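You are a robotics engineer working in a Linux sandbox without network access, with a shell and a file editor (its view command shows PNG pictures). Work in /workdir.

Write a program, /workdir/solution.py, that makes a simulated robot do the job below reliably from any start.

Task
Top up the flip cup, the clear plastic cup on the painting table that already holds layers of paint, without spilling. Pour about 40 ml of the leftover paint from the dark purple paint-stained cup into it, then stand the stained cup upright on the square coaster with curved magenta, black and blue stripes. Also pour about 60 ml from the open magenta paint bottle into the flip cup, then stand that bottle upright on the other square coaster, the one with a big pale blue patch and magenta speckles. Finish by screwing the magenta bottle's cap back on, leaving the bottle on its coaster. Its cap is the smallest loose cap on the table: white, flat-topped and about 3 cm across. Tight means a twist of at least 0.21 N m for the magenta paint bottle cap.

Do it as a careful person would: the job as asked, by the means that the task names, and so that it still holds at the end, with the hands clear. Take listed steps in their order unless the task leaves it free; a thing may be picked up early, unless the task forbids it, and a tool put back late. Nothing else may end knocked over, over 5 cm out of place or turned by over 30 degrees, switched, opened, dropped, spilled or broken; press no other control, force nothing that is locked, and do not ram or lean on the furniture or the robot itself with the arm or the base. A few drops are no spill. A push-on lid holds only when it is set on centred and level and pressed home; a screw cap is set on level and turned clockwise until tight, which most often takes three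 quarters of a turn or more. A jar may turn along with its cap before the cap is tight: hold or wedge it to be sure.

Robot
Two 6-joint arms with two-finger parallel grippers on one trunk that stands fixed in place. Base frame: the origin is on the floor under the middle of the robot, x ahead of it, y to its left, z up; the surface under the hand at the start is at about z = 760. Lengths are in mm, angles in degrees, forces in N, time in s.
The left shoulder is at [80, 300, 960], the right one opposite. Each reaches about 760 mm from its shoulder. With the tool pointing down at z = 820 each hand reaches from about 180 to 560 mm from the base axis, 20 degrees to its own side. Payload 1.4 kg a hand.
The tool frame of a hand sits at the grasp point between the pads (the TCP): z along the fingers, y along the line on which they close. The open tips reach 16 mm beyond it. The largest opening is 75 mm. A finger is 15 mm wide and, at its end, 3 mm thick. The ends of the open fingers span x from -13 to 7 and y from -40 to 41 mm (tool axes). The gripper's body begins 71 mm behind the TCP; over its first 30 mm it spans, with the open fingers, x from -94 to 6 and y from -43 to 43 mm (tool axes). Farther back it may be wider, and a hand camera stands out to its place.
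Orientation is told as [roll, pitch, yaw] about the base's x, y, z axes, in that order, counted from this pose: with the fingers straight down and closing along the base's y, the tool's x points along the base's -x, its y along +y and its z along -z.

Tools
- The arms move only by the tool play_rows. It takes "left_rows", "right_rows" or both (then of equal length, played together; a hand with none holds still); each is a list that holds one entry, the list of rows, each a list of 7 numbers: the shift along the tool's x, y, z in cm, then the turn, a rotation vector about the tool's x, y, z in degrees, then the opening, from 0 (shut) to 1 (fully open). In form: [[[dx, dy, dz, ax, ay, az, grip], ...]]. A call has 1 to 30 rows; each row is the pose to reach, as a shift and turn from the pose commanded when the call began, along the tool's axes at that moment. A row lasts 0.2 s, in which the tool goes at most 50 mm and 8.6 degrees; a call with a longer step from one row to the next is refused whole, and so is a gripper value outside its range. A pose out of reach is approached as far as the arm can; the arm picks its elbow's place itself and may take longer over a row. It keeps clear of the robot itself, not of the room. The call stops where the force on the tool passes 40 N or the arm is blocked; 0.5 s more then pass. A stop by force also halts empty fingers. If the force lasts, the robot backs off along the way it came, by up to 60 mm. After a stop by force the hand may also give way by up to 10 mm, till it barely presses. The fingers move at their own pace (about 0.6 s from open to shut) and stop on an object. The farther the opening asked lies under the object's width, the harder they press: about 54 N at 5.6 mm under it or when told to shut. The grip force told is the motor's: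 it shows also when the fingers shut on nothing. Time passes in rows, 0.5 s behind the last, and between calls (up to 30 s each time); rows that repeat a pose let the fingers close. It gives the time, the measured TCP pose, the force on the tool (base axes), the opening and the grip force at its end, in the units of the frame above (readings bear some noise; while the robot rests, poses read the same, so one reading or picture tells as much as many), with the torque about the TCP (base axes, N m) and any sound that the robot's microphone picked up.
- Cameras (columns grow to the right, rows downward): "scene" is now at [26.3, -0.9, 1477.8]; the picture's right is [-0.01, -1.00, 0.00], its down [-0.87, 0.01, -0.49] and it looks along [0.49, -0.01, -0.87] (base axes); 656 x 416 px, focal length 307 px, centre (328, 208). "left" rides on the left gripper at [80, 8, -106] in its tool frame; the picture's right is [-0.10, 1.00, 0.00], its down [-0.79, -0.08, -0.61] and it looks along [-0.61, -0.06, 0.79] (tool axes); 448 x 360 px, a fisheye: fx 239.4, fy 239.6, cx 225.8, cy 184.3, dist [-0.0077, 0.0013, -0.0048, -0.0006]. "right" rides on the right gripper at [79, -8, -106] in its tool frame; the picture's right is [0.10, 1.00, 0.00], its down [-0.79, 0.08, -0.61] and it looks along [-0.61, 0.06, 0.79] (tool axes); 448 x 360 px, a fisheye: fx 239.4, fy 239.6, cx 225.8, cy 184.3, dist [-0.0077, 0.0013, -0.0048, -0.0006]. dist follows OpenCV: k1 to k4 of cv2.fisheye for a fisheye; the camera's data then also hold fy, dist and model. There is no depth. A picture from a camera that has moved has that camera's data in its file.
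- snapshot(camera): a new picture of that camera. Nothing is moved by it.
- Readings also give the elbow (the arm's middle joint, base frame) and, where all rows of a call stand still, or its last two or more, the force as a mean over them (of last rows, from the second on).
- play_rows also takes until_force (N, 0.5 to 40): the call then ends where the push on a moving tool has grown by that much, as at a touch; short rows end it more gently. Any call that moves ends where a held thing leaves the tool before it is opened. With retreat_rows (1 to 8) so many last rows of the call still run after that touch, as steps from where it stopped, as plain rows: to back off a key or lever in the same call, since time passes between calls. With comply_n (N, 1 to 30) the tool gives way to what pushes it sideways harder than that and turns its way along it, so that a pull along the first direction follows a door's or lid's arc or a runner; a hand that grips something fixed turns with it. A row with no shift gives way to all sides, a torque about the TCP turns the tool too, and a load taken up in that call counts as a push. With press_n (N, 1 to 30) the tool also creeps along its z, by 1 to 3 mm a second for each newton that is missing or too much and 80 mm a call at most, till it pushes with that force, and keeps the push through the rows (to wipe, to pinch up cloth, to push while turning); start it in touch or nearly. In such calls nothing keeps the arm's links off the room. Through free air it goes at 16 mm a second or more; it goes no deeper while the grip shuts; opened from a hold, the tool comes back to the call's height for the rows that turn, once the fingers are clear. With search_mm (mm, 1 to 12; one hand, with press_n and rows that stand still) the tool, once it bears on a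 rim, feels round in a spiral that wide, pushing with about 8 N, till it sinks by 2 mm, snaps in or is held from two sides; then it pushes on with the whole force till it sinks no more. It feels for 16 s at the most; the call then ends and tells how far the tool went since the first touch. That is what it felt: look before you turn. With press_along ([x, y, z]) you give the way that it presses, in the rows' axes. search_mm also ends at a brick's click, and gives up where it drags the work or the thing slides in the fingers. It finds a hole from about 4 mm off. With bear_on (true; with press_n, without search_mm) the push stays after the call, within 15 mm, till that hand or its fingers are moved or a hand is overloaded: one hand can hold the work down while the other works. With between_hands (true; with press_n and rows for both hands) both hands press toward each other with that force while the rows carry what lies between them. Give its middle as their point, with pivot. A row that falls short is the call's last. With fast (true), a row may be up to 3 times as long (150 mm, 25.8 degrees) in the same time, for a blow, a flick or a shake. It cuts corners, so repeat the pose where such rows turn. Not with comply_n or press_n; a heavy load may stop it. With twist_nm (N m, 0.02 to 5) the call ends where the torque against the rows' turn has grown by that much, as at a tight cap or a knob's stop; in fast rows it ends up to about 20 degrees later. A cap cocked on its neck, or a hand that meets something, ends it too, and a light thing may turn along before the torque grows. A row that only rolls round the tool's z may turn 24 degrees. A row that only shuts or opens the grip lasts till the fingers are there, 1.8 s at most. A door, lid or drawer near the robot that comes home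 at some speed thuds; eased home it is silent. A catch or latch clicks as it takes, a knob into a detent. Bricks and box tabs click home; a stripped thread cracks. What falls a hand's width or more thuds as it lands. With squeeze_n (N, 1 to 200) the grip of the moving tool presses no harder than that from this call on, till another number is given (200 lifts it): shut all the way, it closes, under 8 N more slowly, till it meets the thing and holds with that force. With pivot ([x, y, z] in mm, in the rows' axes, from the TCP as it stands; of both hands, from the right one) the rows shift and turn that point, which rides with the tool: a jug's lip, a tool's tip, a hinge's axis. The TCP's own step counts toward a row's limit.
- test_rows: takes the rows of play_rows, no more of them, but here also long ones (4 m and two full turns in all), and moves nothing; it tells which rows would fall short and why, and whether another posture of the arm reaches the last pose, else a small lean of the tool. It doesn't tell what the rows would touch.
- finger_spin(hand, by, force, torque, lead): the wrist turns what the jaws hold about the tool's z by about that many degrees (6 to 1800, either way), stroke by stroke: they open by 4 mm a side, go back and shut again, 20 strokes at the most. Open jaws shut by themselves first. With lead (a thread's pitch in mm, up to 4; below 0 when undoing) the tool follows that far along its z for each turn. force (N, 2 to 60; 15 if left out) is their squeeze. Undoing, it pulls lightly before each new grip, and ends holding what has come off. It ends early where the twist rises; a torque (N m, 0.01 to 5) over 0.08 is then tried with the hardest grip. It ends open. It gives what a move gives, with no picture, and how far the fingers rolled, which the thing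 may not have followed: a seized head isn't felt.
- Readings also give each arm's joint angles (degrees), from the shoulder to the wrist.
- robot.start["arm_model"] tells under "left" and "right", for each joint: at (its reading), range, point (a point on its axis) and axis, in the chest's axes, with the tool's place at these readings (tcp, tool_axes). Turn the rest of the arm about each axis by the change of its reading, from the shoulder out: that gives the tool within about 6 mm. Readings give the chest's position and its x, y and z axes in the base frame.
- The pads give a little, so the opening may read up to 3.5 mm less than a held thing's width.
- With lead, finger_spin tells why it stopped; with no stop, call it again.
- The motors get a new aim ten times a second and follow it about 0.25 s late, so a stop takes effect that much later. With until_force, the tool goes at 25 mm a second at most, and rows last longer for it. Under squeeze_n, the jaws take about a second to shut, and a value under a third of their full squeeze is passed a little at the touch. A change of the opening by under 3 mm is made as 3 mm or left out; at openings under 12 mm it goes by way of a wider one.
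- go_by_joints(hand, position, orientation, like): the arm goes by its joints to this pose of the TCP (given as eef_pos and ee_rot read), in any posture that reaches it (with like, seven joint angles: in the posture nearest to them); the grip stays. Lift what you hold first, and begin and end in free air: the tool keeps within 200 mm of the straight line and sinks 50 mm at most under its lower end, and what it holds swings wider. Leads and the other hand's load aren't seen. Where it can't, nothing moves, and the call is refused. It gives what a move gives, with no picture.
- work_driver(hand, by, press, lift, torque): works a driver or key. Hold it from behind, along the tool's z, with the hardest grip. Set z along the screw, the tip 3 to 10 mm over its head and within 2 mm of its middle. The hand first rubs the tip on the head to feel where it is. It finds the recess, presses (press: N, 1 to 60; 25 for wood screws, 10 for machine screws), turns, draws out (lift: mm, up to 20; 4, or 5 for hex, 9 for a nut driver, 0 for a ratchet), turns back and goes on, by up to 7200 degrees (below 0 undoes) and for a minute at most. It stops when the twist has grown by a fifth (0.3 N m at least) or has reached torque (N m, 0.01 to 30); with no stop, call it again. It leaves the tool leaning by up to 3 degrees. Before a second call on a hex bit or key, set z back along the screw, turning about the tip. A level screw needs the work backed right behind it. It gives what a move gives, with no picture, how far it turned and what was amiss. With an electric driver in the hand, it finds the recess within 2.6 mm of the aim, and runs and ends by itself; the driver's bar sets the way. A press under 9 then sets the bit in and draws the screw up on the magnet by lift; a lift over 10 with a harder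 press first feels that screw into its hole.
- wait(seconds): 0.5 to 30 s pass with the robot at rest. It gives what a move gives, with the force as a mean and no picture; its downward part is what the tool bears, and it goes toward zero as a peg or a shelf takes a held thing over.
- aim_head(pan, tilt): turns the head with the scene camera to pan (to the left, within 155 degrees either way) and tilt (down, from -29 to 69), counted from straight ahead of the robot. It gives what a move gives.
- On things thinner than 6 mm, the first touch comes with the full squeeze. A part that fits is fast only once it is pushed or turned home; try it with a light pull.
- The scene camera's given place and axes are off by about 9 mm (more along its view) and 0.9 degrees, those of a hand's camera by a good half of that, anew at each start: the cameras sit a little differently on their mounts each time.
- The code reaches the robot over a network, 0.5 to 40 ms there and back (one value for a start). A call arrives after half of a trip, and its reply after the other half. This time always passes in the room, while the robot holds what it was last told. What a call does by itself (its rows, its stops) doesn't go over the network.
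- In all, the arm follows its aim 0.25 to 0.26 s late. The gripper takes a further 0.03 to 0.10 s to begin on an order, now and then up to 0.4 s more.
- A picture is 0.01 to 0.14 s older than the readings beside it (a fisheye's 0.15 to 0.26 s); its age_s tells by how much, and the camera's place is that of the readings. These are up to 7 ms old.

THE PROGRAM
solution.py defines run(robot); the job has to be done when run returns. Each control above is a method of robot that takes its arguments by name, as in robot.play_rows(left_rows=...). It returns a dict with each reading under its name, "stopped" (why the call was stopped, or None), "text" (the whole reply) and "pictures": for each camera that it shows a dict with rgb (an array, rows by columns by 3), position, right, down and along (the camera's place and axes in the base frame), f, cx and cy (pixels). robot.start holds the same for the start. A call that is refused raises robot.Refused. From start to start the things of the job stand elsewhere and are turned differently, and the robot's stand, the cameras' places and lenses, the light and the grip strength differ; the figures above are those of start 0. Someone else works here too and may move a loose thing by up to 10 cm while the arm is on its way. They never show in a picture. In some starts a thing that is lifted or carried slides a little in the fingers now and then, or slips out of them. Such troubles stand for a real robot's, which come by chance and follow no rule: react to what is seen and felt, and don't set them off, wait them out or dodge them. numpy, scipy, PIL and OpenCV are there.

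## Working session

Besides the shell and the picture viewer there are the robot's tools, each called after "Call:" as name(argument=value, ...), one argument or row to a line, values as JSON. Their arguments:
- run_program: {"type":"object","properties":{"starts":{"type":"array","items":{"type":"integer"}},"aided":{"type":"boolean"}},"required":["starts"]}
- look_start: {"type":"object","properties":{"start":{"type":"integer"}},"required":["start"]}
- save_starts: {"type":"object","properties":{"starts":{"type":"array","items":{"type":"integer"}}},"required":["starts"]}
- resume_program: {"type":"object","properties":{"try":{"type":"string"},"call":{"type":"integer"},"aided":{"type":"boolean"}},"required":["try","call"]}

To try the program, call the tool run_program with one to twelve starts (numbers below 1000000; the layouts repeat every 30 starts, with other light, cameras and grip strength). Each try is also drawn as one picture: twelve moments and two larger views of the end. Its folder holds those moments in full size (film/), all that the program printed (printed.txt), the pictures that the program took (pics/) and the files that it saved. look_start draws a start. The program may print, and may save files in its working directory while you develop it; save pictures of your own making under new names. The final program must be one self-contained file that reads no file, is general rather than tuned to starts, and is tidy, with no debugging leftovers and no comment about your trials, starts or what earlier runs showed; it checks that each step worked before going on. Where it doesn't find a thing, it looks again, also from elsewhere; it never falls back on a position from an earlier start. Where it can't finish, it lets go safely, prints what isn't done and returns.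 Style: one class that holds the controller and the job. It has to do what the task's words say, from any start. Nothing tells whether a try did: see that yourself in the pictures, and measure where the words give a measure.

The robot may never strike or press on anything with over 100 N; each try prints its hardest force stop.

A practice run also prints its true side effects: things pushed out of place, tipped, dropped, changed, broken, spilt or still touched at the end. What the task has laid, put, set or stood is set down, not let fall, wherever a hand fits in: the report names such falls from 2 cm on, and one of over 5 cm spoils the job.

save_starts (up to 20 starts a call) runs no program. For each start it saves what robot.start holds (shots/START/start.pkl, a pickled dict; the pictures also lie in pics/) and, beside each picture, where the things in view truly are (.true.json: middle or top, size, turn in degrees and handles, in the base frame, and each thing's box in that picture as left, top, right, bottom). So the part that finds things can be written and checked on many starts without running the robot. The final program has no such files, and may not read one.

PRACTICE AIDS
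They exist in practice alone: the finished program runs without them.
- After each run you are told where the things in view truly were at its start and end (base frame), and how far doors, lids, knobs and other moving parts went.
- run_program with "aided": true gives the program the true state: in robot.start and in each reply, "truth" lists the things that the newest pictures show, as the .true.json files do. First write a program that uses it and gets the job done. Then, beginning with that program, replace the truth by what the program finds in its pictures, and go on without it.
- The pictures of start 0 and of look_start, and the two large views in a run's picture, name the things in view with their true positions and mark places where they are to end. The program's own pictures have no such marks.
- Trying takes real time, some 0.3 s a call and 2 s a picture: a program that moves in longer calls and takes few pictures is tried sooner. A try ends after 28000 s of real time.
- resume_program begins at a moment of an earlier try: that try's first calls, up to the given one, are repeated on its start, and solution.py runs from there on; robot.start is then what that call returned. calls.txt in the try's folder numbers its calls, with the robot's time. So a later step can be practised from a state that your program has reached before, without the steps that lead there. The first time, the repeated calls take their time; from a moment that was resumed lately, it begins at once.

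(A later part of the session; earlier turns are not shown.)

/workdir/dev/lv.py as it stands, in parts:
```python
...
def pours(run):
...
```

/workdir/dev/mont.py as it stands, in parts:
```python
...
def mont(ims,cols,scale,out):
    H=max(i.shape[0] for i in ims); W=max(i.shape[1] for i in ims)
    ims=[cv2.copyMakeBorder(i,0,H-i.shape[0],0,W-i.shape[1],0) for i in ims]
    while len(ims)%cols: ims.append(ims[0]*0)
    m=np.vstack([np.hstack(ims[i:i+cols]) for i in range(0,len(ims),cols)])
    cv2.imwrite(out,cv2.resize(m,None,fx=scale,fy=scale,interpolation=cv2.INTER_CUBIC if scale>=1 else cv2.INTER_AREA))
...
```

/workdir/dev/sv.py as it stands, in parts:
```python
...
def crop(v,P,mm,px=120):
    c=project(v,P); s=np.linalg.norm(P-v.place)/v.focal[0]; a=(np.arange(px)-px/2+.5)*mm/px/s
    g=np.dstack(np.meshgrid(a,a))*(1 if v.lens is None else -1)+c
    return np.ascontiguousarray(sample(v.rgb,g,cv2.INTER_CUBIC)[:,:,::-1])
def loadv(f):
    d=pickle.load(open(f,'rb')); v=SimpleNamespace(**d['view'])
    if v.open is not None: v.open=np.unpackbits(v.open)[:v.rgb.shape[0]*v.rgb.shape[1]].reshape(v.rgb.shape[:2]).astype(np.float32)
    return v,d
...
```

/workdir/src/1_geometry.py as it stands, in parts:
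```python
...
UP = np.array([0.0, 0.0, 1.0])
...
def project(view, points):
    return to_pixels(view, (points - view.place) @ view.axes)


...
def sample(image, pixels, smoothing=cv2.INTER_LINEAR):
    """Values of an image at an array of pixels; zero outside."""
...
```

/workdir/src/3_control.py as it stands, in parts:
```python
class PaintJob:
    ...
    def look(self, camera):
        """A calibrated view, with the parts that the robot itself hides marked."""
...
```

```bash
cd /workdir; cat src/7_cap.py src/8_job.py src/dbg.py; cat dev/lg.sh dev/sv.py dev/m2.py dev/lv.py dev/fake.py dev/t31.py; nproc; free -g
```

```text
    # ---- The cap ----

    def cap_pose(self, foot, azimuth):
        return self.tool_pose('right', foot, turn([0, 0, azimuth]))

    def cap_azimuth(self):
        x, y, _ = self.held_pose('right')[1][:, 0]
        return np.degrees(np.arctan2(y, x))

    def plan_strokes(self, holder):
        """Merit, start and end of the best stroke on the cap beside the left arm's spheres."""
        mouth = self.things['bottle'] + MOUTH * UP
        azimuths = np.arange(-40, 116, 8)
        merits = [self.merit('right', [self.cap_pose(mouth + rise * UP, azimuth) for rise in (-11, 25)],
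                             20, ignore=['bottle'], other=holder + [0, 0, 0, -12], width=44)
                  for azimuth in azimuths]
        return max((min(merits[k:k + count + 1]) + count / 20, azimuths[k + count], azimuths[k])
                   for count in range(4, 11) for k in range(len(azimuths) - count))

    def steady_bottle(self):
        """Hold the bottle on its coaster with the left hand, leaving room for the right."""
        def room(azimuth):
            pose = self.way_in(STEADYING_GRASP, self.things['bottle'], azimuth)[-1]
            return self.plan_strokes(self.spheres('left', self.joints_for('left', pose), width=57))[0]

        if self.arms['left'].grip > 0:
            self.grip('left', 'bottle', STEADYING_GRASP, room)
            self.relax('left')

    def find_mouth(self):
        """Middle of the bottle's mouth, as the right hand sees it past the cap."""
        view = self.look('right')
        self.check_hold('right', [view])
        mask = self.mask_for('bottle', view)
        foot, axes = self.held_pose('right')
        hide(mask, view, foot + skin(CAP_SHAPE) * 1.1 @ axes.T)
        neck, match = search_round('neck', [view], [mask], self.things['bottle'] + SHOULDER * UP, 10)
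        if match >= GOOD_MATCH['neck']:
            self.things['bottle'] = neck - SHOULDER * UP
        return self.things['bottle'] + MOUTH * UP

    def seat_cap(self, azimuth):
        """Set the cap level on the neck and press till it has sunk onto the thread."""
        arm = self.arms['right']
        mouth = self.things['bottle'] + MOUTH * UP
        self.travel('right', self.cap_pose(mouth + 30 * UP, azimuth))
        for _ in range(4):
            for rise in (22, 8, 3):
                if rise != 22:
                    mouth = self.find_mouth()
                self.glide('right', self.cap_pose(mouth + rise * UP, azimuth), 0.25)
                self.settle('right', self.cap_pose(mouth + rise * UP, azimuth))
            self.send('right', [arm.aim] * 5, press_n=6, search_mm=5,
                      press_along=(arm.aim[1].T @ -UP).tolist())
            self.relax('right')
            foot = self.held_pose('right')[0]
            if foot[2] < mouth[2] - 5.5 and np.linalg.norm((foot - mouth)[:2]) < 8:
                return foot
            self.glide('right', self.cap_pose(foot + 15 * UP, azimuth), 0.25)
        raise RuntimeError('the cap does not go onto the neck')

    def swivel(self, foot, azimuth, **options):
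        """Turn the right hand about the bottle's axis; return the angle and any stop."""
        start = self.cap_azimuth()
        path = [self.joints_for('right', self.cap_pose(foot, angle))
                for angle in np.linspace(start, azimuth, int(abs(azimuth - start) / 4) + 2)[1:]]
        stopped = self.follow('right', path, 0.9, **options)
        return start - self.cap_azimuth(), stopped

    def screw(self, foot, start, end):
        """Turn the cap clockwise, stroke by stroke, till the twist stops it twice in one place."""
        total, stops = 0, 0
        for _ in range(20):
            turned, stopped = self.swivel(foot, end, twist_nm=TIGHTENING_TWIST)
            total += turned
            if stopped and 'torque' in stopped:
                stops = stops + 1 if turned < 12 else 1
            else:
                stops = 0
            if stops == 3:
                return total
            self.relax('right')
            self.set_grip('right', 0.58)
            self.swivel(foot, start)
            self.settle('right', self.cap_pose(foot, start), 2)
            self.set_grip('right', 0.0, squeeze_n=GRASPS['cap'].squeeze)
        raise RuntimeError('the cap does not get tight')

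    def close_bottle(self):
        """Screw the cap on with the right hand while the left one holds the bottle."""
        self.take('right', 'cap')
        self.travel('right', self.home('right'))
        self.steady_bottle()
        _, start, end = self.plan_strokes(self.spheres('left', self.joints('left')))
        foot = self.seat_cap(start)
        self.screw(foot, start, end)
        self.arms['right'].held = None
        for side in ('right', 'left'):
            self.relax(side)
            self.release(side)
            self.travel(side, self.home(side))

    # ---- The job ----

    def recover(self):
        """Open the empty hands and take them out of the way."""
        for side, arm in self.arms.items():
            if not arm.held and arm.grip == 0:
                self.release(side)
        self.go_home()

    def run(self):
        steps = [
            ('finding the things', self.survey),
            ('pouring from the stained cup', lambda: self.pour('left', 'cup', 40)),
            ('standing the cup on its coaster', lambda: self.stand_on('left', 'cup', 'striped coaster')),
            ('pouring from the bottle', lambda: self.pour('right', 'bottle', 60)),
            ('standing the bottle on its coaster', lambda: self.stand_on('right', 'bottle', 'pale coaster')),
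            ('screwing the cap on', self.close_bottle)]
        for index, (text, step) in enumerate(steps):
            for attempt in range(3):
                try:
                    if attempt:
                        self.recover()
                    step()
                    break
                except (RuntimeError, self.robot.Refused) as trouble:
                    print(f'Trouble in {text}: {trouble}')
            else:
                print('Not done:', '; '.join(text for text, _ in steps[index:]))
                return
        print('The job is done.')


def run(robot):
    PaintJob(robot).run()

import pickle, traceback
NAMES={'cup':'paint stained cup','flip cup':'flip cup','striped coaster':'magenta and black coaster','bottle':'magenta paint bottle','pale coaster':'pale blue and magenta coaster','cap':'magenta paint bottle cap'}
class Dbg(PaintJob):
    n=0; calls=0
    def log(self,*a): print(f"[{self.calls} {self.reading['time_s']:.0f}]",*a,file=self.f,flush=True)
    def call(self,tool,**a):
        r=super().call(tool,**a); self.calls+=1
        for t in r.get('truth') or []: self.T[t['name']]=t; self.fresh[t['name']]=self.calls
        extra=[l for l in r['text'].split('\n') if not l.startswith(('left_','right_','chest','head','time','left joints allow','right joints allow','taken')) and l.strip()]
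        if extra or r['stopped']: self.log('>>',tool,r['stopped'],extra)
        return r
    def save(self,v,tag):
        d=dict(vars(v)); d['edges']={}; d['open']=np.packbits(v.open>.5) if hasattr(v,'open') else None; d.pop('cloth',0)
        v.n=self.n
        pickle.dump({'view':d,'T':dict(self.T),'things':dict(self.things),'held':{s:(a.held,self.pose(s),self.width(s)) for s,a in self.arms.items()},'t':self.reading['time_s']},open(f'v{self.n:03d}_{v.camera}_{tag}.pkl','wb')); self.n+=1
    def look(self,c):
        v=super().look(c); self.save(v,'look')
        if c!='scene' and self.things: self.log('look',v.n,c,v.registered,*getattr(v,'support',()))
        self.heldtruth()
        return v
    def heldtruth(self,force=False):
        for s,a in self.arms.items():
            if a.held and self.fresh.get(NAMES[a.held.name],-9)>=self.calls-(2 if force else 0):
                t=self.T[NAMES[a.held.name]]; f,A=self.held_pose(s); c=f+A[:,2]*t['size'][2]/2 if 0 else f+A[:,2]*{'cup':62,'bottle':85,'cap':8.5}[a.held.name]
                self.log('  held',a.held.name,'err',c-t['centre']-self.off,'tilt',round(np.degrees(np.arccos(min(A[2,2],1))),1),t['tilt'],'w',self.width(s))
    def check_hold(self,side,views):
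        h=self.arms[side].held; f,A=h.foot.copy(),h.axes.copy(); m=super().check_hold(side,views)
        self.log('  hold',h.name,'match',round(float(m),2),'dfoot',h.foot-f,'rot',turn_vector(h.axes@A.T)); self.heldtruth(True); return m
    def find_mouth(self):
        b=self.things['bottle'].copy(); m=super().find_mouth(); self.log('  mouth',m,self.things['bottle']-b,self.err('bottle',m)); return m
    def swivel(self,foot,az,**k):
        r=super().swivel(foot,az,**k); self.log('  swivel',az,round(r[0],1),bool(r[1]),self.held_pose('right')[0]-foot,self.reading['right_wrist_force'],self.reading['right_ft_torque'],self.width('right')); return r
    def err(self,name,foot):
        t=self.T.get(NAMES[name]); return (foot-t['centre']-self.off)[:2] if t else foot
    def search(self,name,views,centre,reach):
        foot,m=super().search(name,views,centre,reach)
        if reach!=10 or m<GOOD_MATCH[name]: self.log('search',name,[getattr(v,'n','?') for v in views],reach,self.err(name,foot),round(float(m),2))
        return foot,m
    def survey(self):
        super().survey()
        if self.T: self.off=np.r_[np.mean([self.err(k,f) for k,f in self.things.items()],0),0]
        self.log('off',self.off,self.calibration[:6])
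        for s in SIGN: self.log(s,*[self.calibration[PART[s]][k] for k in(OFFSET,SHIFT,MOUNT)])
    def note(self,view,*a):
        self.save(view,'pour'); t=[self.T[NAMES[x.held.name]]['tilt'] for x in self.arms.values() if x.held and self.T]
        self.log('  pour',view.n,np.array(a),t)
    def travel(self,side,goal,*a,**k):
        if self.things: self.log('travel',side,goal[0],self.joints_for(side,goal).round())
        return super().travel(side,goal,*a,**k)
def _wrap(name):
    def f(self,*a,**k):
        self.log('==',name,*[x for x in a if isinstance(x,(str,int,float))])
        if name in CHECK:
            pickle.dump({k:v for k,v in vars(self).items() if k not in('robot','f')},open(f'state{self.calls:03d}_{name}.pkl','wb'))
        t=time.process_time(); r=getattr(PaintJob,name)(self,*a,**k)
        if r is not None and not isinstance(r,SimpleNamespace): self.log('  ->',name,r,f'{time.process_time()-t:.0f}s')
        return r
    setattr(Dbg,name,f)
CHECK=()
for _n in('take','pour','stand_on','set_down','reach_for','close_bottle','seat_cap','screw','plan_pour','steady_bottle','release'):
    if hasattr(PaintJob,_n): _wrap(_n)
def run(robot):
    np.set_printoptions(precision=1,suppress=True,linewidth=170)
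    j=Dbg(robot); j.T={}; j.fresh={}; j.off=np.zeros(3); j.f=open('log.txt','w')
    import builtins; globals()['print']=lambda *a,**k:(builtins.print(*a,**k),k or j.log('PRINT',*a))
    try: j.run()
    except Exception: j.log(traceback.format_exc()); print(traceback.format_exc()[-400:])
# lg.sh run from-pattern [n]
awk -v p="$2" '$0~p{f=1} f' /workdir/runs/$1/log.txt | grep -v '  pour \|\] look \|== release\|== take' | cut -c1-${4:-200} | head -${3:-80}
import sys,pickle,glob,importlib.util,numpy as np,cv2,time
from mont import mont
np.set_printoptions(precision=1,suppress=True,linewidth=170)
src=''.join(open(f).read() for f in sorted(glob.glob('/workdir/src/[0-9]_*.py')))
exec(compile(src,'all','exec'))
NAMES={'cup':'paint stained cup','flip cup':'flip cup','striped coaster':'magenta and black coaster','bottle':'magenta paint bottle','pale coaster':'pale blue and magenta coaster','cap':'magenta paint bottle cap'}
def surveys(pat='015*'):
    for f in sorted(glob.glob(f'/workdir/runs/{pat}/survey.pkl'),key=lambda f:int(f.split('start')[1].split('/')[0])):
        d=pickle.load(open(f,'rb')); j=PaintJob.__new__(PaintJob); j.calibration=d['cal']; j.covariance=d['cov']; j.arms=d['arms']; j.scene=d['scene']; j.things={}
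        V=[d['scene']]+d['views']
        for v in V: j.place_camera(v,j.calibration); v.edges={}
        yield int(f.split('start')[1].split('/')[0]),j,V,{k:d['T'][n] for k,n in NAMES.items()}
def crop(v,P,mm,px=120):
    c=project(v,P); s=np.linalg.norm(P-v.place)/v.focal[0]; a=(np.arange(px)-px/2+.5)*mm/px/s
    g=np.dstack(np.meshgrid(a,a))*(1 if v.lens is None else -1)+c
    return np.ascontiguousarray(sample(v.rgb,g,cv2.INTER_CUBIC)[:,:,::-1])
def loadv(f):
    d=pickle.load(open(f,'rb')); v=SimpleNamespace(**d['view'])
    if v.open is not None: v.open=np.unpackbits(v.open)[:v.rgb.shape[0]*v.rgb.shape[1]].reshape(v.rgb.shape[:2]).astype(np.float32)
    return v,d
def draw(im,v,shape,foot,axes=np.eye(3),c=(0,255,0),o=(0,0),k=1):
    P,D,W=outline(shape,((v.place-foot)@axes)[None])
    for p in project(v,foot+P[0][W[0]>0]@axes.T): cv2.circle(im,tuple((((p-o)+.5)*k-.5).round().astype(int).tolist()),1,c,-1)
def zoom(v,centre,half,k,mask=None):
    o=(np.array(centre)-half).astype(int); im=cv2.getRectSubPix(np.ascontiguousarray(v.rgb[:,:,::-1]),(2*half,2*half),tuple((o+half-.5).tolist()))
    if mask is not None:
        m=cv2.getRectSubPix(mask.astype(np.float32),(2*half,2*half),tuple((o+half-.5).tolist())); im[m<.5]=im[m<.5]*.6+np.array([70,0,0])
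    return cv2.resize(im,None,fx=k,fy=k,interpolation=cv2.INTER_CUBIC),o
import sys
from mont import *
# m2.py out cols scale glob...
out,cols,scale=sys.argv[1],int(sys.argv[2]),float(sys.argv[3]); ims=[]
for g in sys.argv[4:]:
    for f in sorted(glob.glob('/workdir/runs/'+g)):
        im=load(f) if f.endswith('pkl') else cv2.imread(f)
        cv2.putText(im,f[14:-4],(3,12),0,.4,(0,255,255)); ims.append(im)
mont(ims,cols,scale,f'/workdir/view/{out}.png')
from sv import *
def pours(run):
    out=[]; last=None; looks={}
    for f in sorted(glob.glob(f'/workdir/runs/{run}/v*.pkl')):
        if f.endswith('look.pkl'): looks[f.split('_')[-2]]=f
        if f.endswith('pour.pkl'):
            v,d=loadv(f); v.n=int(f.split('/')[-1][1:4]); v.t=d['t']
            h=[(h,p) for h,p,w in d['held'].values() if h][0]; v.tilt=np.degrees(np.arccos((h[1][1]@h[0].axes)[2,2]))
            if last!=looks[v.camera]: last=looks[v.camera]; out.append((d['things']['flip cup'],loadv(last)[0],[]))
            out[-1][2].append(v)
    return out
if __name__=='__main__':
    ims=[]
    for run in sys.argv[2:]:
      for run in sorted(glob.glob('/workdir/runs/'+run)):
        for k,(f,v0,V) in enumerate(pours(run.split('/')[-1])):
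            if str(k) not in sys.argv[1]: continue
            g=make_gauge(v0,f); R=[]; S=[]
            for v in V:
                R.append(paint_level(g,v,50,100)); S.append(sample(v.rgb,g.wall+g.creep)[::-3,::2,::-1])
            L,C=np.array(R).T; n=len(V); i0=max(int(np.argmax(L>L[0]+1)),5)
            print(run[14:],k,'creep',g.creep,f'C {C.min():.2f}-{C.max():.2f}',' '.join(f'{v.tilt:.0f}:{l:.1f}' for v,l in list(zip(V,L))[:1]+list(zip(V,L))[i0-5:]))
            for i in [0,i0-2,i0+1,(i0+n)//2,n-4,n-1]:
                v=V[min(i,n-1)]; im=crop(v,f+85*UP,115,150); cv2.putText(im,f'{run.split("start")[1]} v{v.n} {L[min(i,n-1)]:.1f}',(2,10),0,.4,(0,0,255)); ims.append(im)
    mont(ims,12,1,'/workdir/view/a.png')
from sv import *
from lay import LAY
import traceback
KEY={'cup':'cup','flip cup':'flip','striped coaster':'c1','bottle':'bot','pale coaster':'c2','cap':'cap'}
class Fake(PaintJob):
    def __init__(s,things,cal):
        s.reading={'time_s':0,'left_gripper_width':75,'right_gripper_width':75}; s.calibration=cal; s.things=things; s.level=58; s.wanted={}; s.notes=[]; s.gap=(99,''); s.rows=0
        s.arms={k:SimpleNamespace(aim=s.home(k),lag=np.zeros(6),grip=1.,held=None,mount=(np.array([80,8*SIGN[k],-106.]),None)) for k in SIGN}
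        s.q={k:s.joints_for(k,s.home(k)) for k in SIGN}; s.stage=''
    def mount(s,side,c): return s.arms[side].mount
    def joints(s,k): return s.q[k]
    def read_pose(s,k): return forward(k,s.q[k])
    def call(s,*a,**k): return {}
    def send(s,side,poses,**o):
        if 'search_mm' in o: p,a=s.pose(side); s.q[side]=s.joints_for(side,(p-14*UP,a))
    def follow(s,side,path,pace=1,**o):
        m=joint_margin(path)
        if m<0.3: s.notes.append(f'{s.stage}:limit{m:.0f}')
        s.q[side]=np.array(path[-1]); s.rows+=len(path)
        if s.arms[side].grip>0: s.reading[side+'_gripper_width']=75*s.arms[side].grip
    def relax(s,side): pass
    def set_grip(s,side,o,**k):
        s.arms[side].grip=o; p=s.pose(side)[0]
        if o: s.reading[side+'_gripper_width']=75*o
        else:
            n=s.arms[side].held.name if s.arms[side].held else min(('cup','bottle','cap'),key=lambda n:np.linalg.norm((s.things.get(n,p+999)-p)[:2])); s.reading[side+'_gripper_width']={'cup':64,'bottle':56,'cap':31}[n]
    def look(s,c): return None
    def find(s,n,v): return True
    def glance(s): pass
    def check_hold(s,*a): pass
    def find_mouth(s): return s.things['bottle']+MOUTH*UP
    def search(s,n,*a): s.notes.append(f'{s.stage}:noview {n}'); return s.things[n],1
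    def route(s,side,goal,ignore=()):
        p=super().route(side,goal,ignore)
        if p is not None:
            g=s.clearance(side,p).min()
            if g<s.gap[0]: s.gap=(round(g),s.stage+' '+side)
        return p
    def set_down(s,side,foot,az):
        s.glide(side,s.tool_pose(side,foot,turn([0,0,az]))); n=s.arms[side].held.name; s.notes.append(f'down {az}'); s.things[n]=foot; s.arms[side].held=None; s.release(side)
    def reach_for(s,side,n,g,az): s.notes.append(f'{n} {az}/{s.grasp_merit(side,n,g,az):.1f}'); return super().reach_for(side,n,g,az)
    def pour(s,side,name,amount):
        s.take(side,name); way,_=s.approach_flip_cup(side); P=s.pour_poses(side,way); w=OTHER[side]; p,a=s.pose(w); c=p+a@s.arms[w].mount[0]-s.things['flip cup']-70*UP
        s.notes.append(f'way{way}/{s.merit(side,P,ignore=["flip cup"]):.1f} cam{np.linalg.norm(c):.0f},{np.degrees(np.arctan2(c[1],c[0])):.0f}')
        s.go_home()
    def screw(s,foot,a,b):
        s.notes.append(f'stroke {a},{b}/{s.plan_strokes(s.spheres("left",s.joints("left")))[0]:.1f}'); s.swivel(foot,b); s.swivel(foot,a-8); return 270
def layout(i,seed=0,move=0):
    r=np.random.default_rng(seed*100+i); T={k:np.r_[LAY[i][v],760.] for k,v in KEY.items()}
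    cal=np.zeros(48)
    if seed:
        for k in SIGN: cal[PART[k]][:15]=r.normal(size=15)*ARM_SPREAD[:15]*np.r_[[.8]*12,.5,.5,.5]
    if move:
        rad={'cup':47,'flip cup':47,'striped coaster':65,'pale coaster':65,'bottle':30,'cap':16}
        for _ in range(999):
            n=r.choice(list(T)); f=T[n]+heading(r.uniform(0,360))*r.uniform(50,100)
            if 290<f[0]<max(T[n][0],610) and all(np.linalg.norm(f-T[k])>rad[n]+rad[k]+15 for k in T if k!=n): T[n]=f; break
    return T,cal
def trial(a):
    j=Fake(*layout(*a)); t=time.process_time()
    try:
        for j.stage,f in (('p1',lambda:j.pour('left','cup',40)),('s1',lambda:j.stand_on('left','cup','striped coaster')),('p2',lambda:j.pour('right','bottle',60)),('s2',lambda:j.stand_on('right','bottle','pale coaster')),('cap',j.close_bottle)): f()
    except RuntimeError as e: j.notes.append(f'FAIL {j.stage} {e} L{[f.name+str(f.lineno) for f in traceback.extract_tb(e.__traceback__)][2:-1]}')
    return f'{a} gap{j.gap} '+' | '.join(j.notes)+f' {time.process_time()-t:.0f}s'
if __name__=='__main__':
    import multiprocessing as mp
    for r in mp.Pool(2).imap(trial,eval(sys.argv[1])): print(r,flush=True)
from sv import *
ims=[]
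for s,ns in ((0,(98,99)),(1,(105,106)),(2,(106,107)),(3,(117,118))):
  for n in ns:
    v,d=loadv(glob.glob(f'../runs/019_start{s}/v{n:03d}*')[0]); h,(p,a),w=d['held']['right']
    im,o=zoom(v,(226,140),75,3,v.open)
    draw(im,v,CAP_SHAPE,p+a@h.foot,a@h.axes,(0,255,255),o,3); draw(im,v,SHAPES['neck'],d['things']['bottle']+127*UP,np.eye(3),(0,255,0),o,3)
    ims.append(np.ascontiguousarray(im[::-1,::-1])); print(s,n,v.registered,getattr(v,'support',0))
mont(ims,4,1,'../view/a.png')
2
               total        used        free      shared  buff/cache   available
Mem:               3           0           3           0           0           3
Swap:              0           0           0
```

```bash
cd /workdir/dev; export OMP_NUM_THREADS=1; python3 lv.py 1 '019*'; grep -h '  pour ' ../runs/019_start0/log.txt | cut -c1-100 | tail -45
```

```text
019_start0 1 creep [0.1 1. ] C 0.24-0.41 55:64.8 55:64.8 57:64.8 59:64.7 61:64.7 63:64.7 65:64.7 67:64.8 69:64.8 71:64.8 73:64.7 75:64.8 77:64.8 79:64.8 81:64.8 83:64.7 85:64.8 87:64.8 89:64.6 91:64.7 93:64.7 95:64.7 97:64.7 99:64.9 101:64.8 103:65.2 105:65.2 107:65.2 109:64.7 56:51.4 56:65.2 56:65.1
019_start1 1 creep [-0.3  0.8] C 0.24-0.37 55:64.1 81:64.1 83:64.1 85:64.2 87:64.2 89:64.2 91:65.8 91:67.5 91:70.1 91:70.3 91:71.0 92:72.2 92:73.1 92:75.1 92:74.4 92:75.6 93:75.6 93:74.1 94:76.3 95:78.0 56:80.7 56:80.8 56:81.0
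019_start2 1 creep [-0.9 -0. ] C 0.33-0.53 55:67.0 79:67.2 81:67.2 84:67.2 85:67.2 87:67.2 89:68.4 89:70.8 89:72.4 89:73.3 89:73.6 89:75.0 89:75.7 89:76.3 89:76.4 90:76.6 91:76.9 92:78.6 56:80.0 55:80.1 55:80.0
019_start3 1 creep [0.3 0.8] C 0.38-0.53 55:68.6 85:68.6 87:68.5 89:68.6 91:68.6 93:69.2 95:70.6 95:73.6 95:75.0 95:76.0 95:77.8 95:78.7 95:78.8 96:78.8 96:79.5 97:80.0 97:81.3 56:82.8 56:82.8 56:82.8
[74 124]   pour 23 [72.  57.9  5.   4.7] [70]
[76 125]   pour 24 [74.  57.9  4.9  4.6] [72]
[78 126]   pour 25 [76.  57.9  5.1  4.7] [74]
[80 127]   pour 26 [78.  57.9  5.1  4.5] [76]
[82 128]   pour 27 [80.  57.9  5.   4.6] [78]
[84 129]   pour 28 [82.  57.7  4.3  4.8] [80]
[86 130]   pour 29 [84.  58.5  7.7  4.7] [82]
[88 131]   pour 30 [86.  60.8 17.   4.9] [84]
[90 132]   pour 31 [86.  62.4 23.8  4.7] [84]
[92 133]   pour 32 [86.  63.8 29.7  4.8] [84]
[94 134]   pour 33 [86.  64.8 34.1  4.9] [84]
[97 138]   pour 34 [86.  65.  35.   5.5] [59]
[99 140]   pour 35 [86.  65.  35.1  5.5] [59]
[101 142]   pour 36 [86.  65.1 35.4  5.5] [59]
[158 237]   pour 51 [55.  64.8  0.5  4. ] [52]
[160 238]   pour 52 [57.  64.8  0.3  4.1] [54]
[162 239]   pour 53 [59.  64.7  0.   4.1] [56]
[164 240]   pour 54 [61.  64.7 -0.1  3.9] [59]
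[166 241]   pour 55 [63.  64.7 -0.   4. ] [60]
[168 242]   pour 56 [65.  64.7 -0.   4.1] [62]
[170 243]   pour 57 [67.  64.8  0.2  4. ] [64]
[172 244]   pour 58 [69.  64.8  0.1  4. ] [67]
[174 244]   pour 59 [71.  64.8  0.1  3.9] [68]
[176 245]   pour 60 [73.  64.7  0.   3.9] [70]
[178 246]   pour 61 [75.  64.8  0.4  3.8] [73]
[180 247]   pour 62 [77.  64.8  0.1  3.9] [74]
[182 248]   pour 63 [79.  64.8  0.1  3.8] [77]
[184 249]   pour 64 [81.  64.8  0.2  3.8] [78]
[186 250]   pour 65 [83.  64.7  0.1  3.8] [81]
[188 251]   pour 66 [85.  64.8  0.1  3.8] [82]
[190 252]   pour 67 [87.  64.8  0.3  3.7] [84]
[192 253]   pour 68 [89.  64.6 -0.6  3.8] [87]
[194 254]   pour 69 [91.  64.7 -0.2  3.9] [88]
[196 254]   pour 70 [93.  64.7 -0.2  3.9] [90]
[198 255]   pour 71 [95.  64.7 -0.2  3.8] [92]
[200 256]   pour 72 [97.  64.7  0.   3.4] [94]
[202 257]   pour 73 [99.  64.9  0.7  3.7] [96]
[204 258]   pour 74 [101.   64.8   0.4   3.2] [98]
[206 259]   pour 75 [103.   65.2   2.    3.5] [100]
[208 260]   pour 76 [105.   65.2   1.9   2.9] [102]
[210 261]   pour 77 [107.   65.2   2.1   2.4] [104]
[212 262]   pour 78 [109.   64.7  -0.1   2.4] [107]
[215 267]   pour 79 [109.   65.1   1.6   2.6] [53]
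[217 269]   pour 80 [109.   65.2   1.9   2.6] [53]
[219 271]   pour 81 [109.   65.1   1.5   2.5] [53]
```

View /workdir/view/a.png

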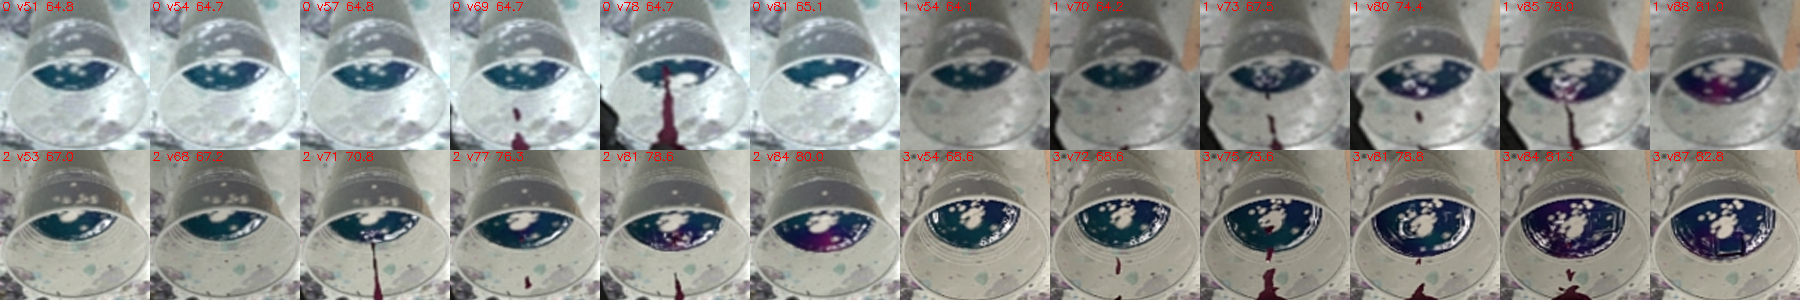

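```bash
cd /workdir/dev; export OMP_NUM_THREADS=1; cat > t32.py <<'E'
from lv import *
f,v0,V=pours('019_start0')[1]
ims=[]
for v in [V[0]]+V[16:]:
    im=crop(v,f+110*UP,190,300); cv2.putText(im,f'v{v.n} {v.tilt:.0f}',(2,12),0,.5,(0,0,255)); ims.append(im)
mont(ims,6,1,'/workdir/view/a.png')
E
python3 t32.py; cat ../runs/019_start0/printed.txt | tail; ls ../runs/019_start0 | grep -v '^v'; ls ../runs/019_start0/film
```

```text
The job is done.
calls.txt
film
film.png
log.txt
pics
printed.txt
solution.py
00_0s.png
01_33s.png
02_68s.png
03_104s.png
04_150s.png
05_193s.png
06_216s.png
07_287s.png
08_368s.png
09_500s.png
10_568s.png
11_655s.png
```

View /workdir/view/a.png

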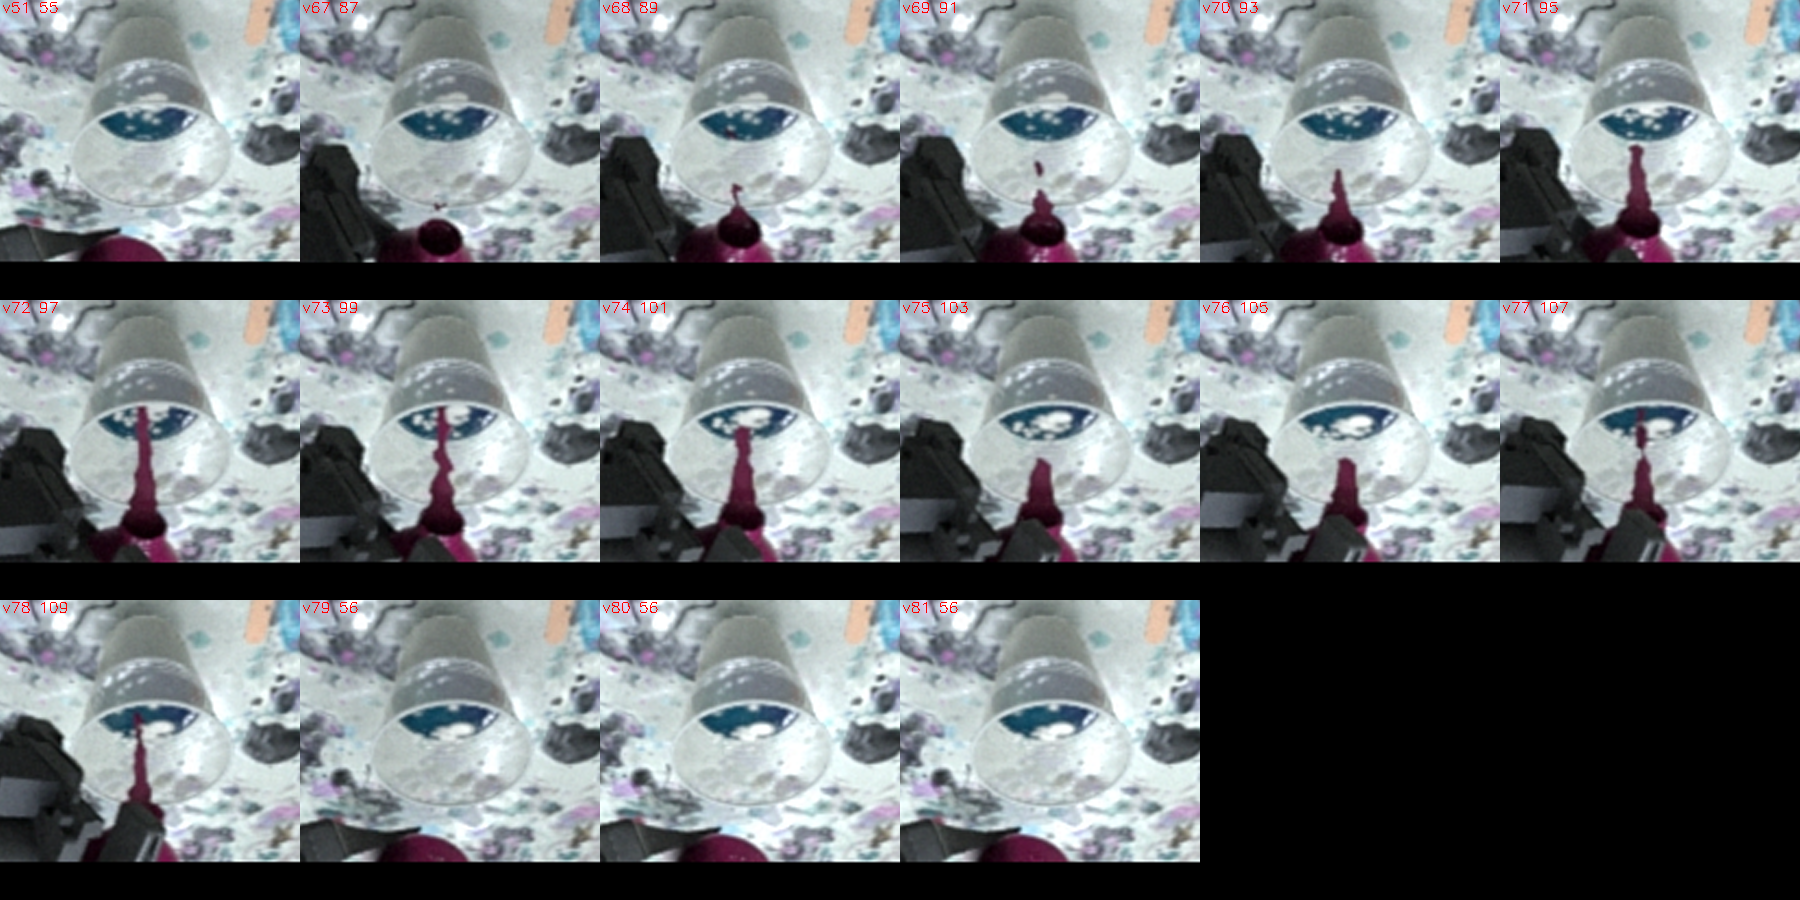

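```bash
cd /workdir/dev; export OMP_NUM_THREADS=1; cat > t33.py <<'E'
from lv import *
ims=[]
for fn in sorted(glob.glob('../runs/019_start0/v*look.pkl')):
    v,d=loadv(fn); f=d['things'].get('flip cup')
    if f is None: continue
    c=project(v,f+70*UP)
    if (c<10).any() or (c>np.array(v.rgb.shape[1::-1])-10).any() or sample(v.open,c[None])[0]<.5: continue
    im=crop(v,f+70*UP,170,200); cv2.putText(im,fn.split('/')[-1][:-9],(2,12),0,.5,(0,0,255)); ims.append(im)
mont(ims,9,1,'/workdir/view/a.png')
E
python3 t33.py
```

```text
(no output)
```

View /workdir/view/a.png

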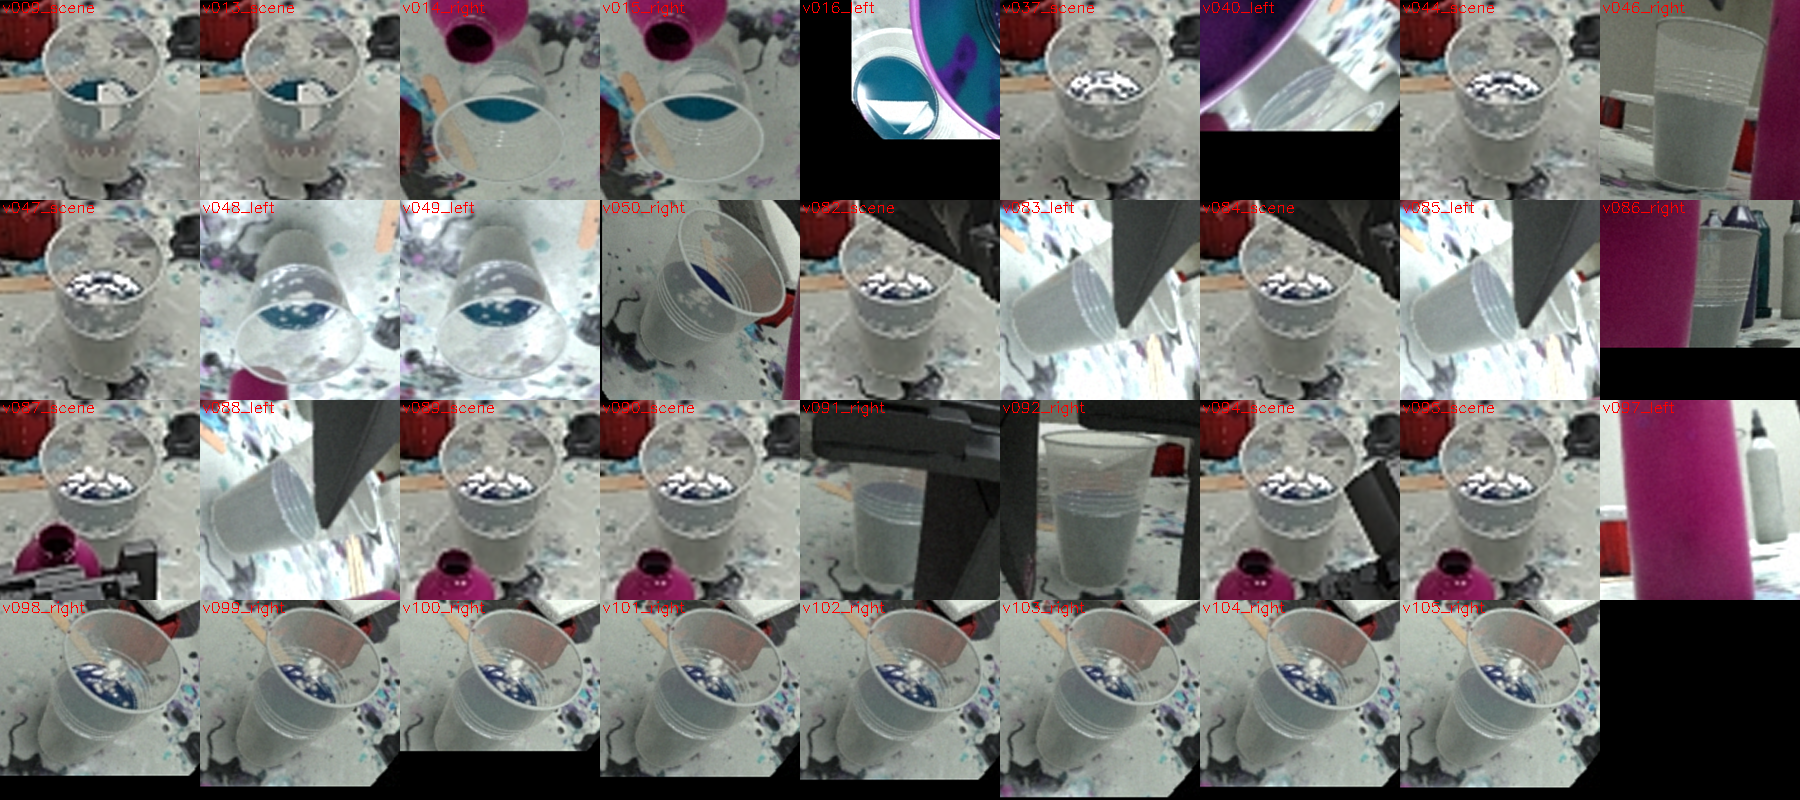

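View /workdir/runs/019_start0/film.png

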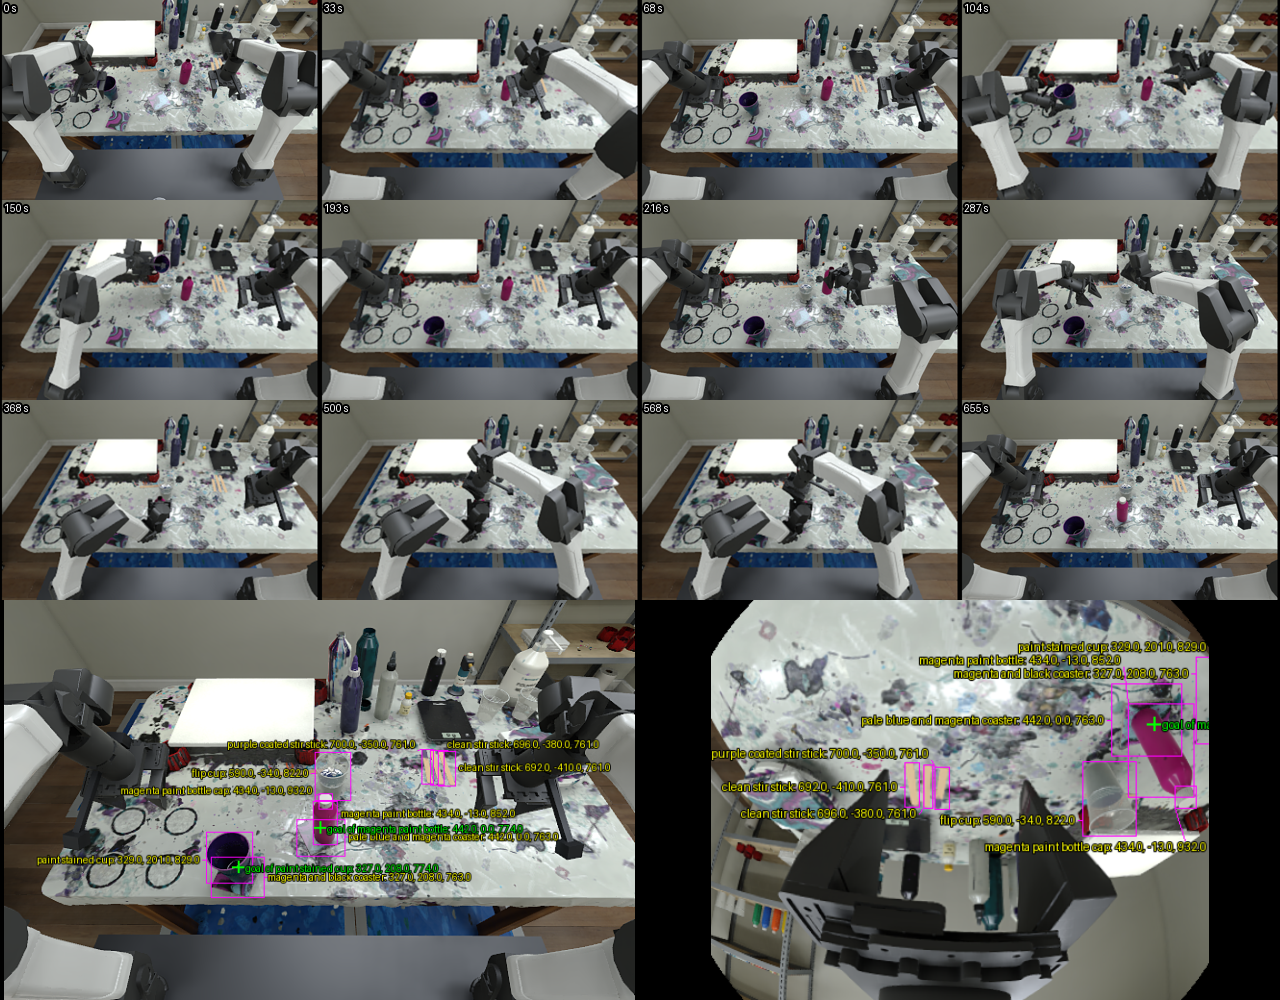

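```bash
cd /workdir/dev; export OMP_NUM_THREADS=1; cat > t33.py <<'E'
from lv import *
ims=[]
for s in range(4):
  R=[]
  for fn in sorted(glob.glob(f'../runs/019_start{s}/v*look.pkl')):
    v,d=loadv(fn); f=d['things'].get('flip cup')
    if f is None or v.camera=='scene' or int(fn.split('/')[-1][1:4])<85: continue
    c=project(v,f+70*UP)
    if (c<30).any() or (c>np.array(v.rgb.shape[1::-1])-30).any() or sample(v.open,c[None])[0]<.5: continue
    R.append((np.linalg.norm(v.place-f-70*UP),v.place[2],fn,v,f))
  hi=[r for r in R if r[1]>980]; lo=[r for r in R if r[1]<=980]
  for L in (hi,lo):
    if not L: ims.append(np.zeros((440,440,3),np.uint8)); continue
    _,_,fn,v,f=min(L,key=lambda r:r[0])
    im=crop(v,f+70*UP,140,440); cv2.putText(im,fn[8:-9],(2,12),0,.5,(0,0,255)); ims.append(im)
mont(ims,4,1,'/workdir/view/a.png')
E
python3 t33.py; sed -n 195,215p ../runs/019_start0/calls.txt | cut -c1-200
```

```text
195 254.4 s play_rows
196 254.5 s snapshot
197 255.4 s play_rows
198 255.4 s snapshot
199 256.4 s play_rows
200 256.4 s snapshot
201 257.3 s play_rows
202 257.4 s snapshot
203 258.3 s play_rows
204 258.3 s snapshot
205 259.3 s play_rows
206 259.3 s snapshot
207 260.2 s play_rows
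208 260.2 s snapshot
209 261.2 s play_rows
210 261.2 s snapshot
211 262.1 s play_rows
212 262.1 s snapshot
213 265.3 s play_rows
214 267.3 s wait
215 267.3 s snapshot
```

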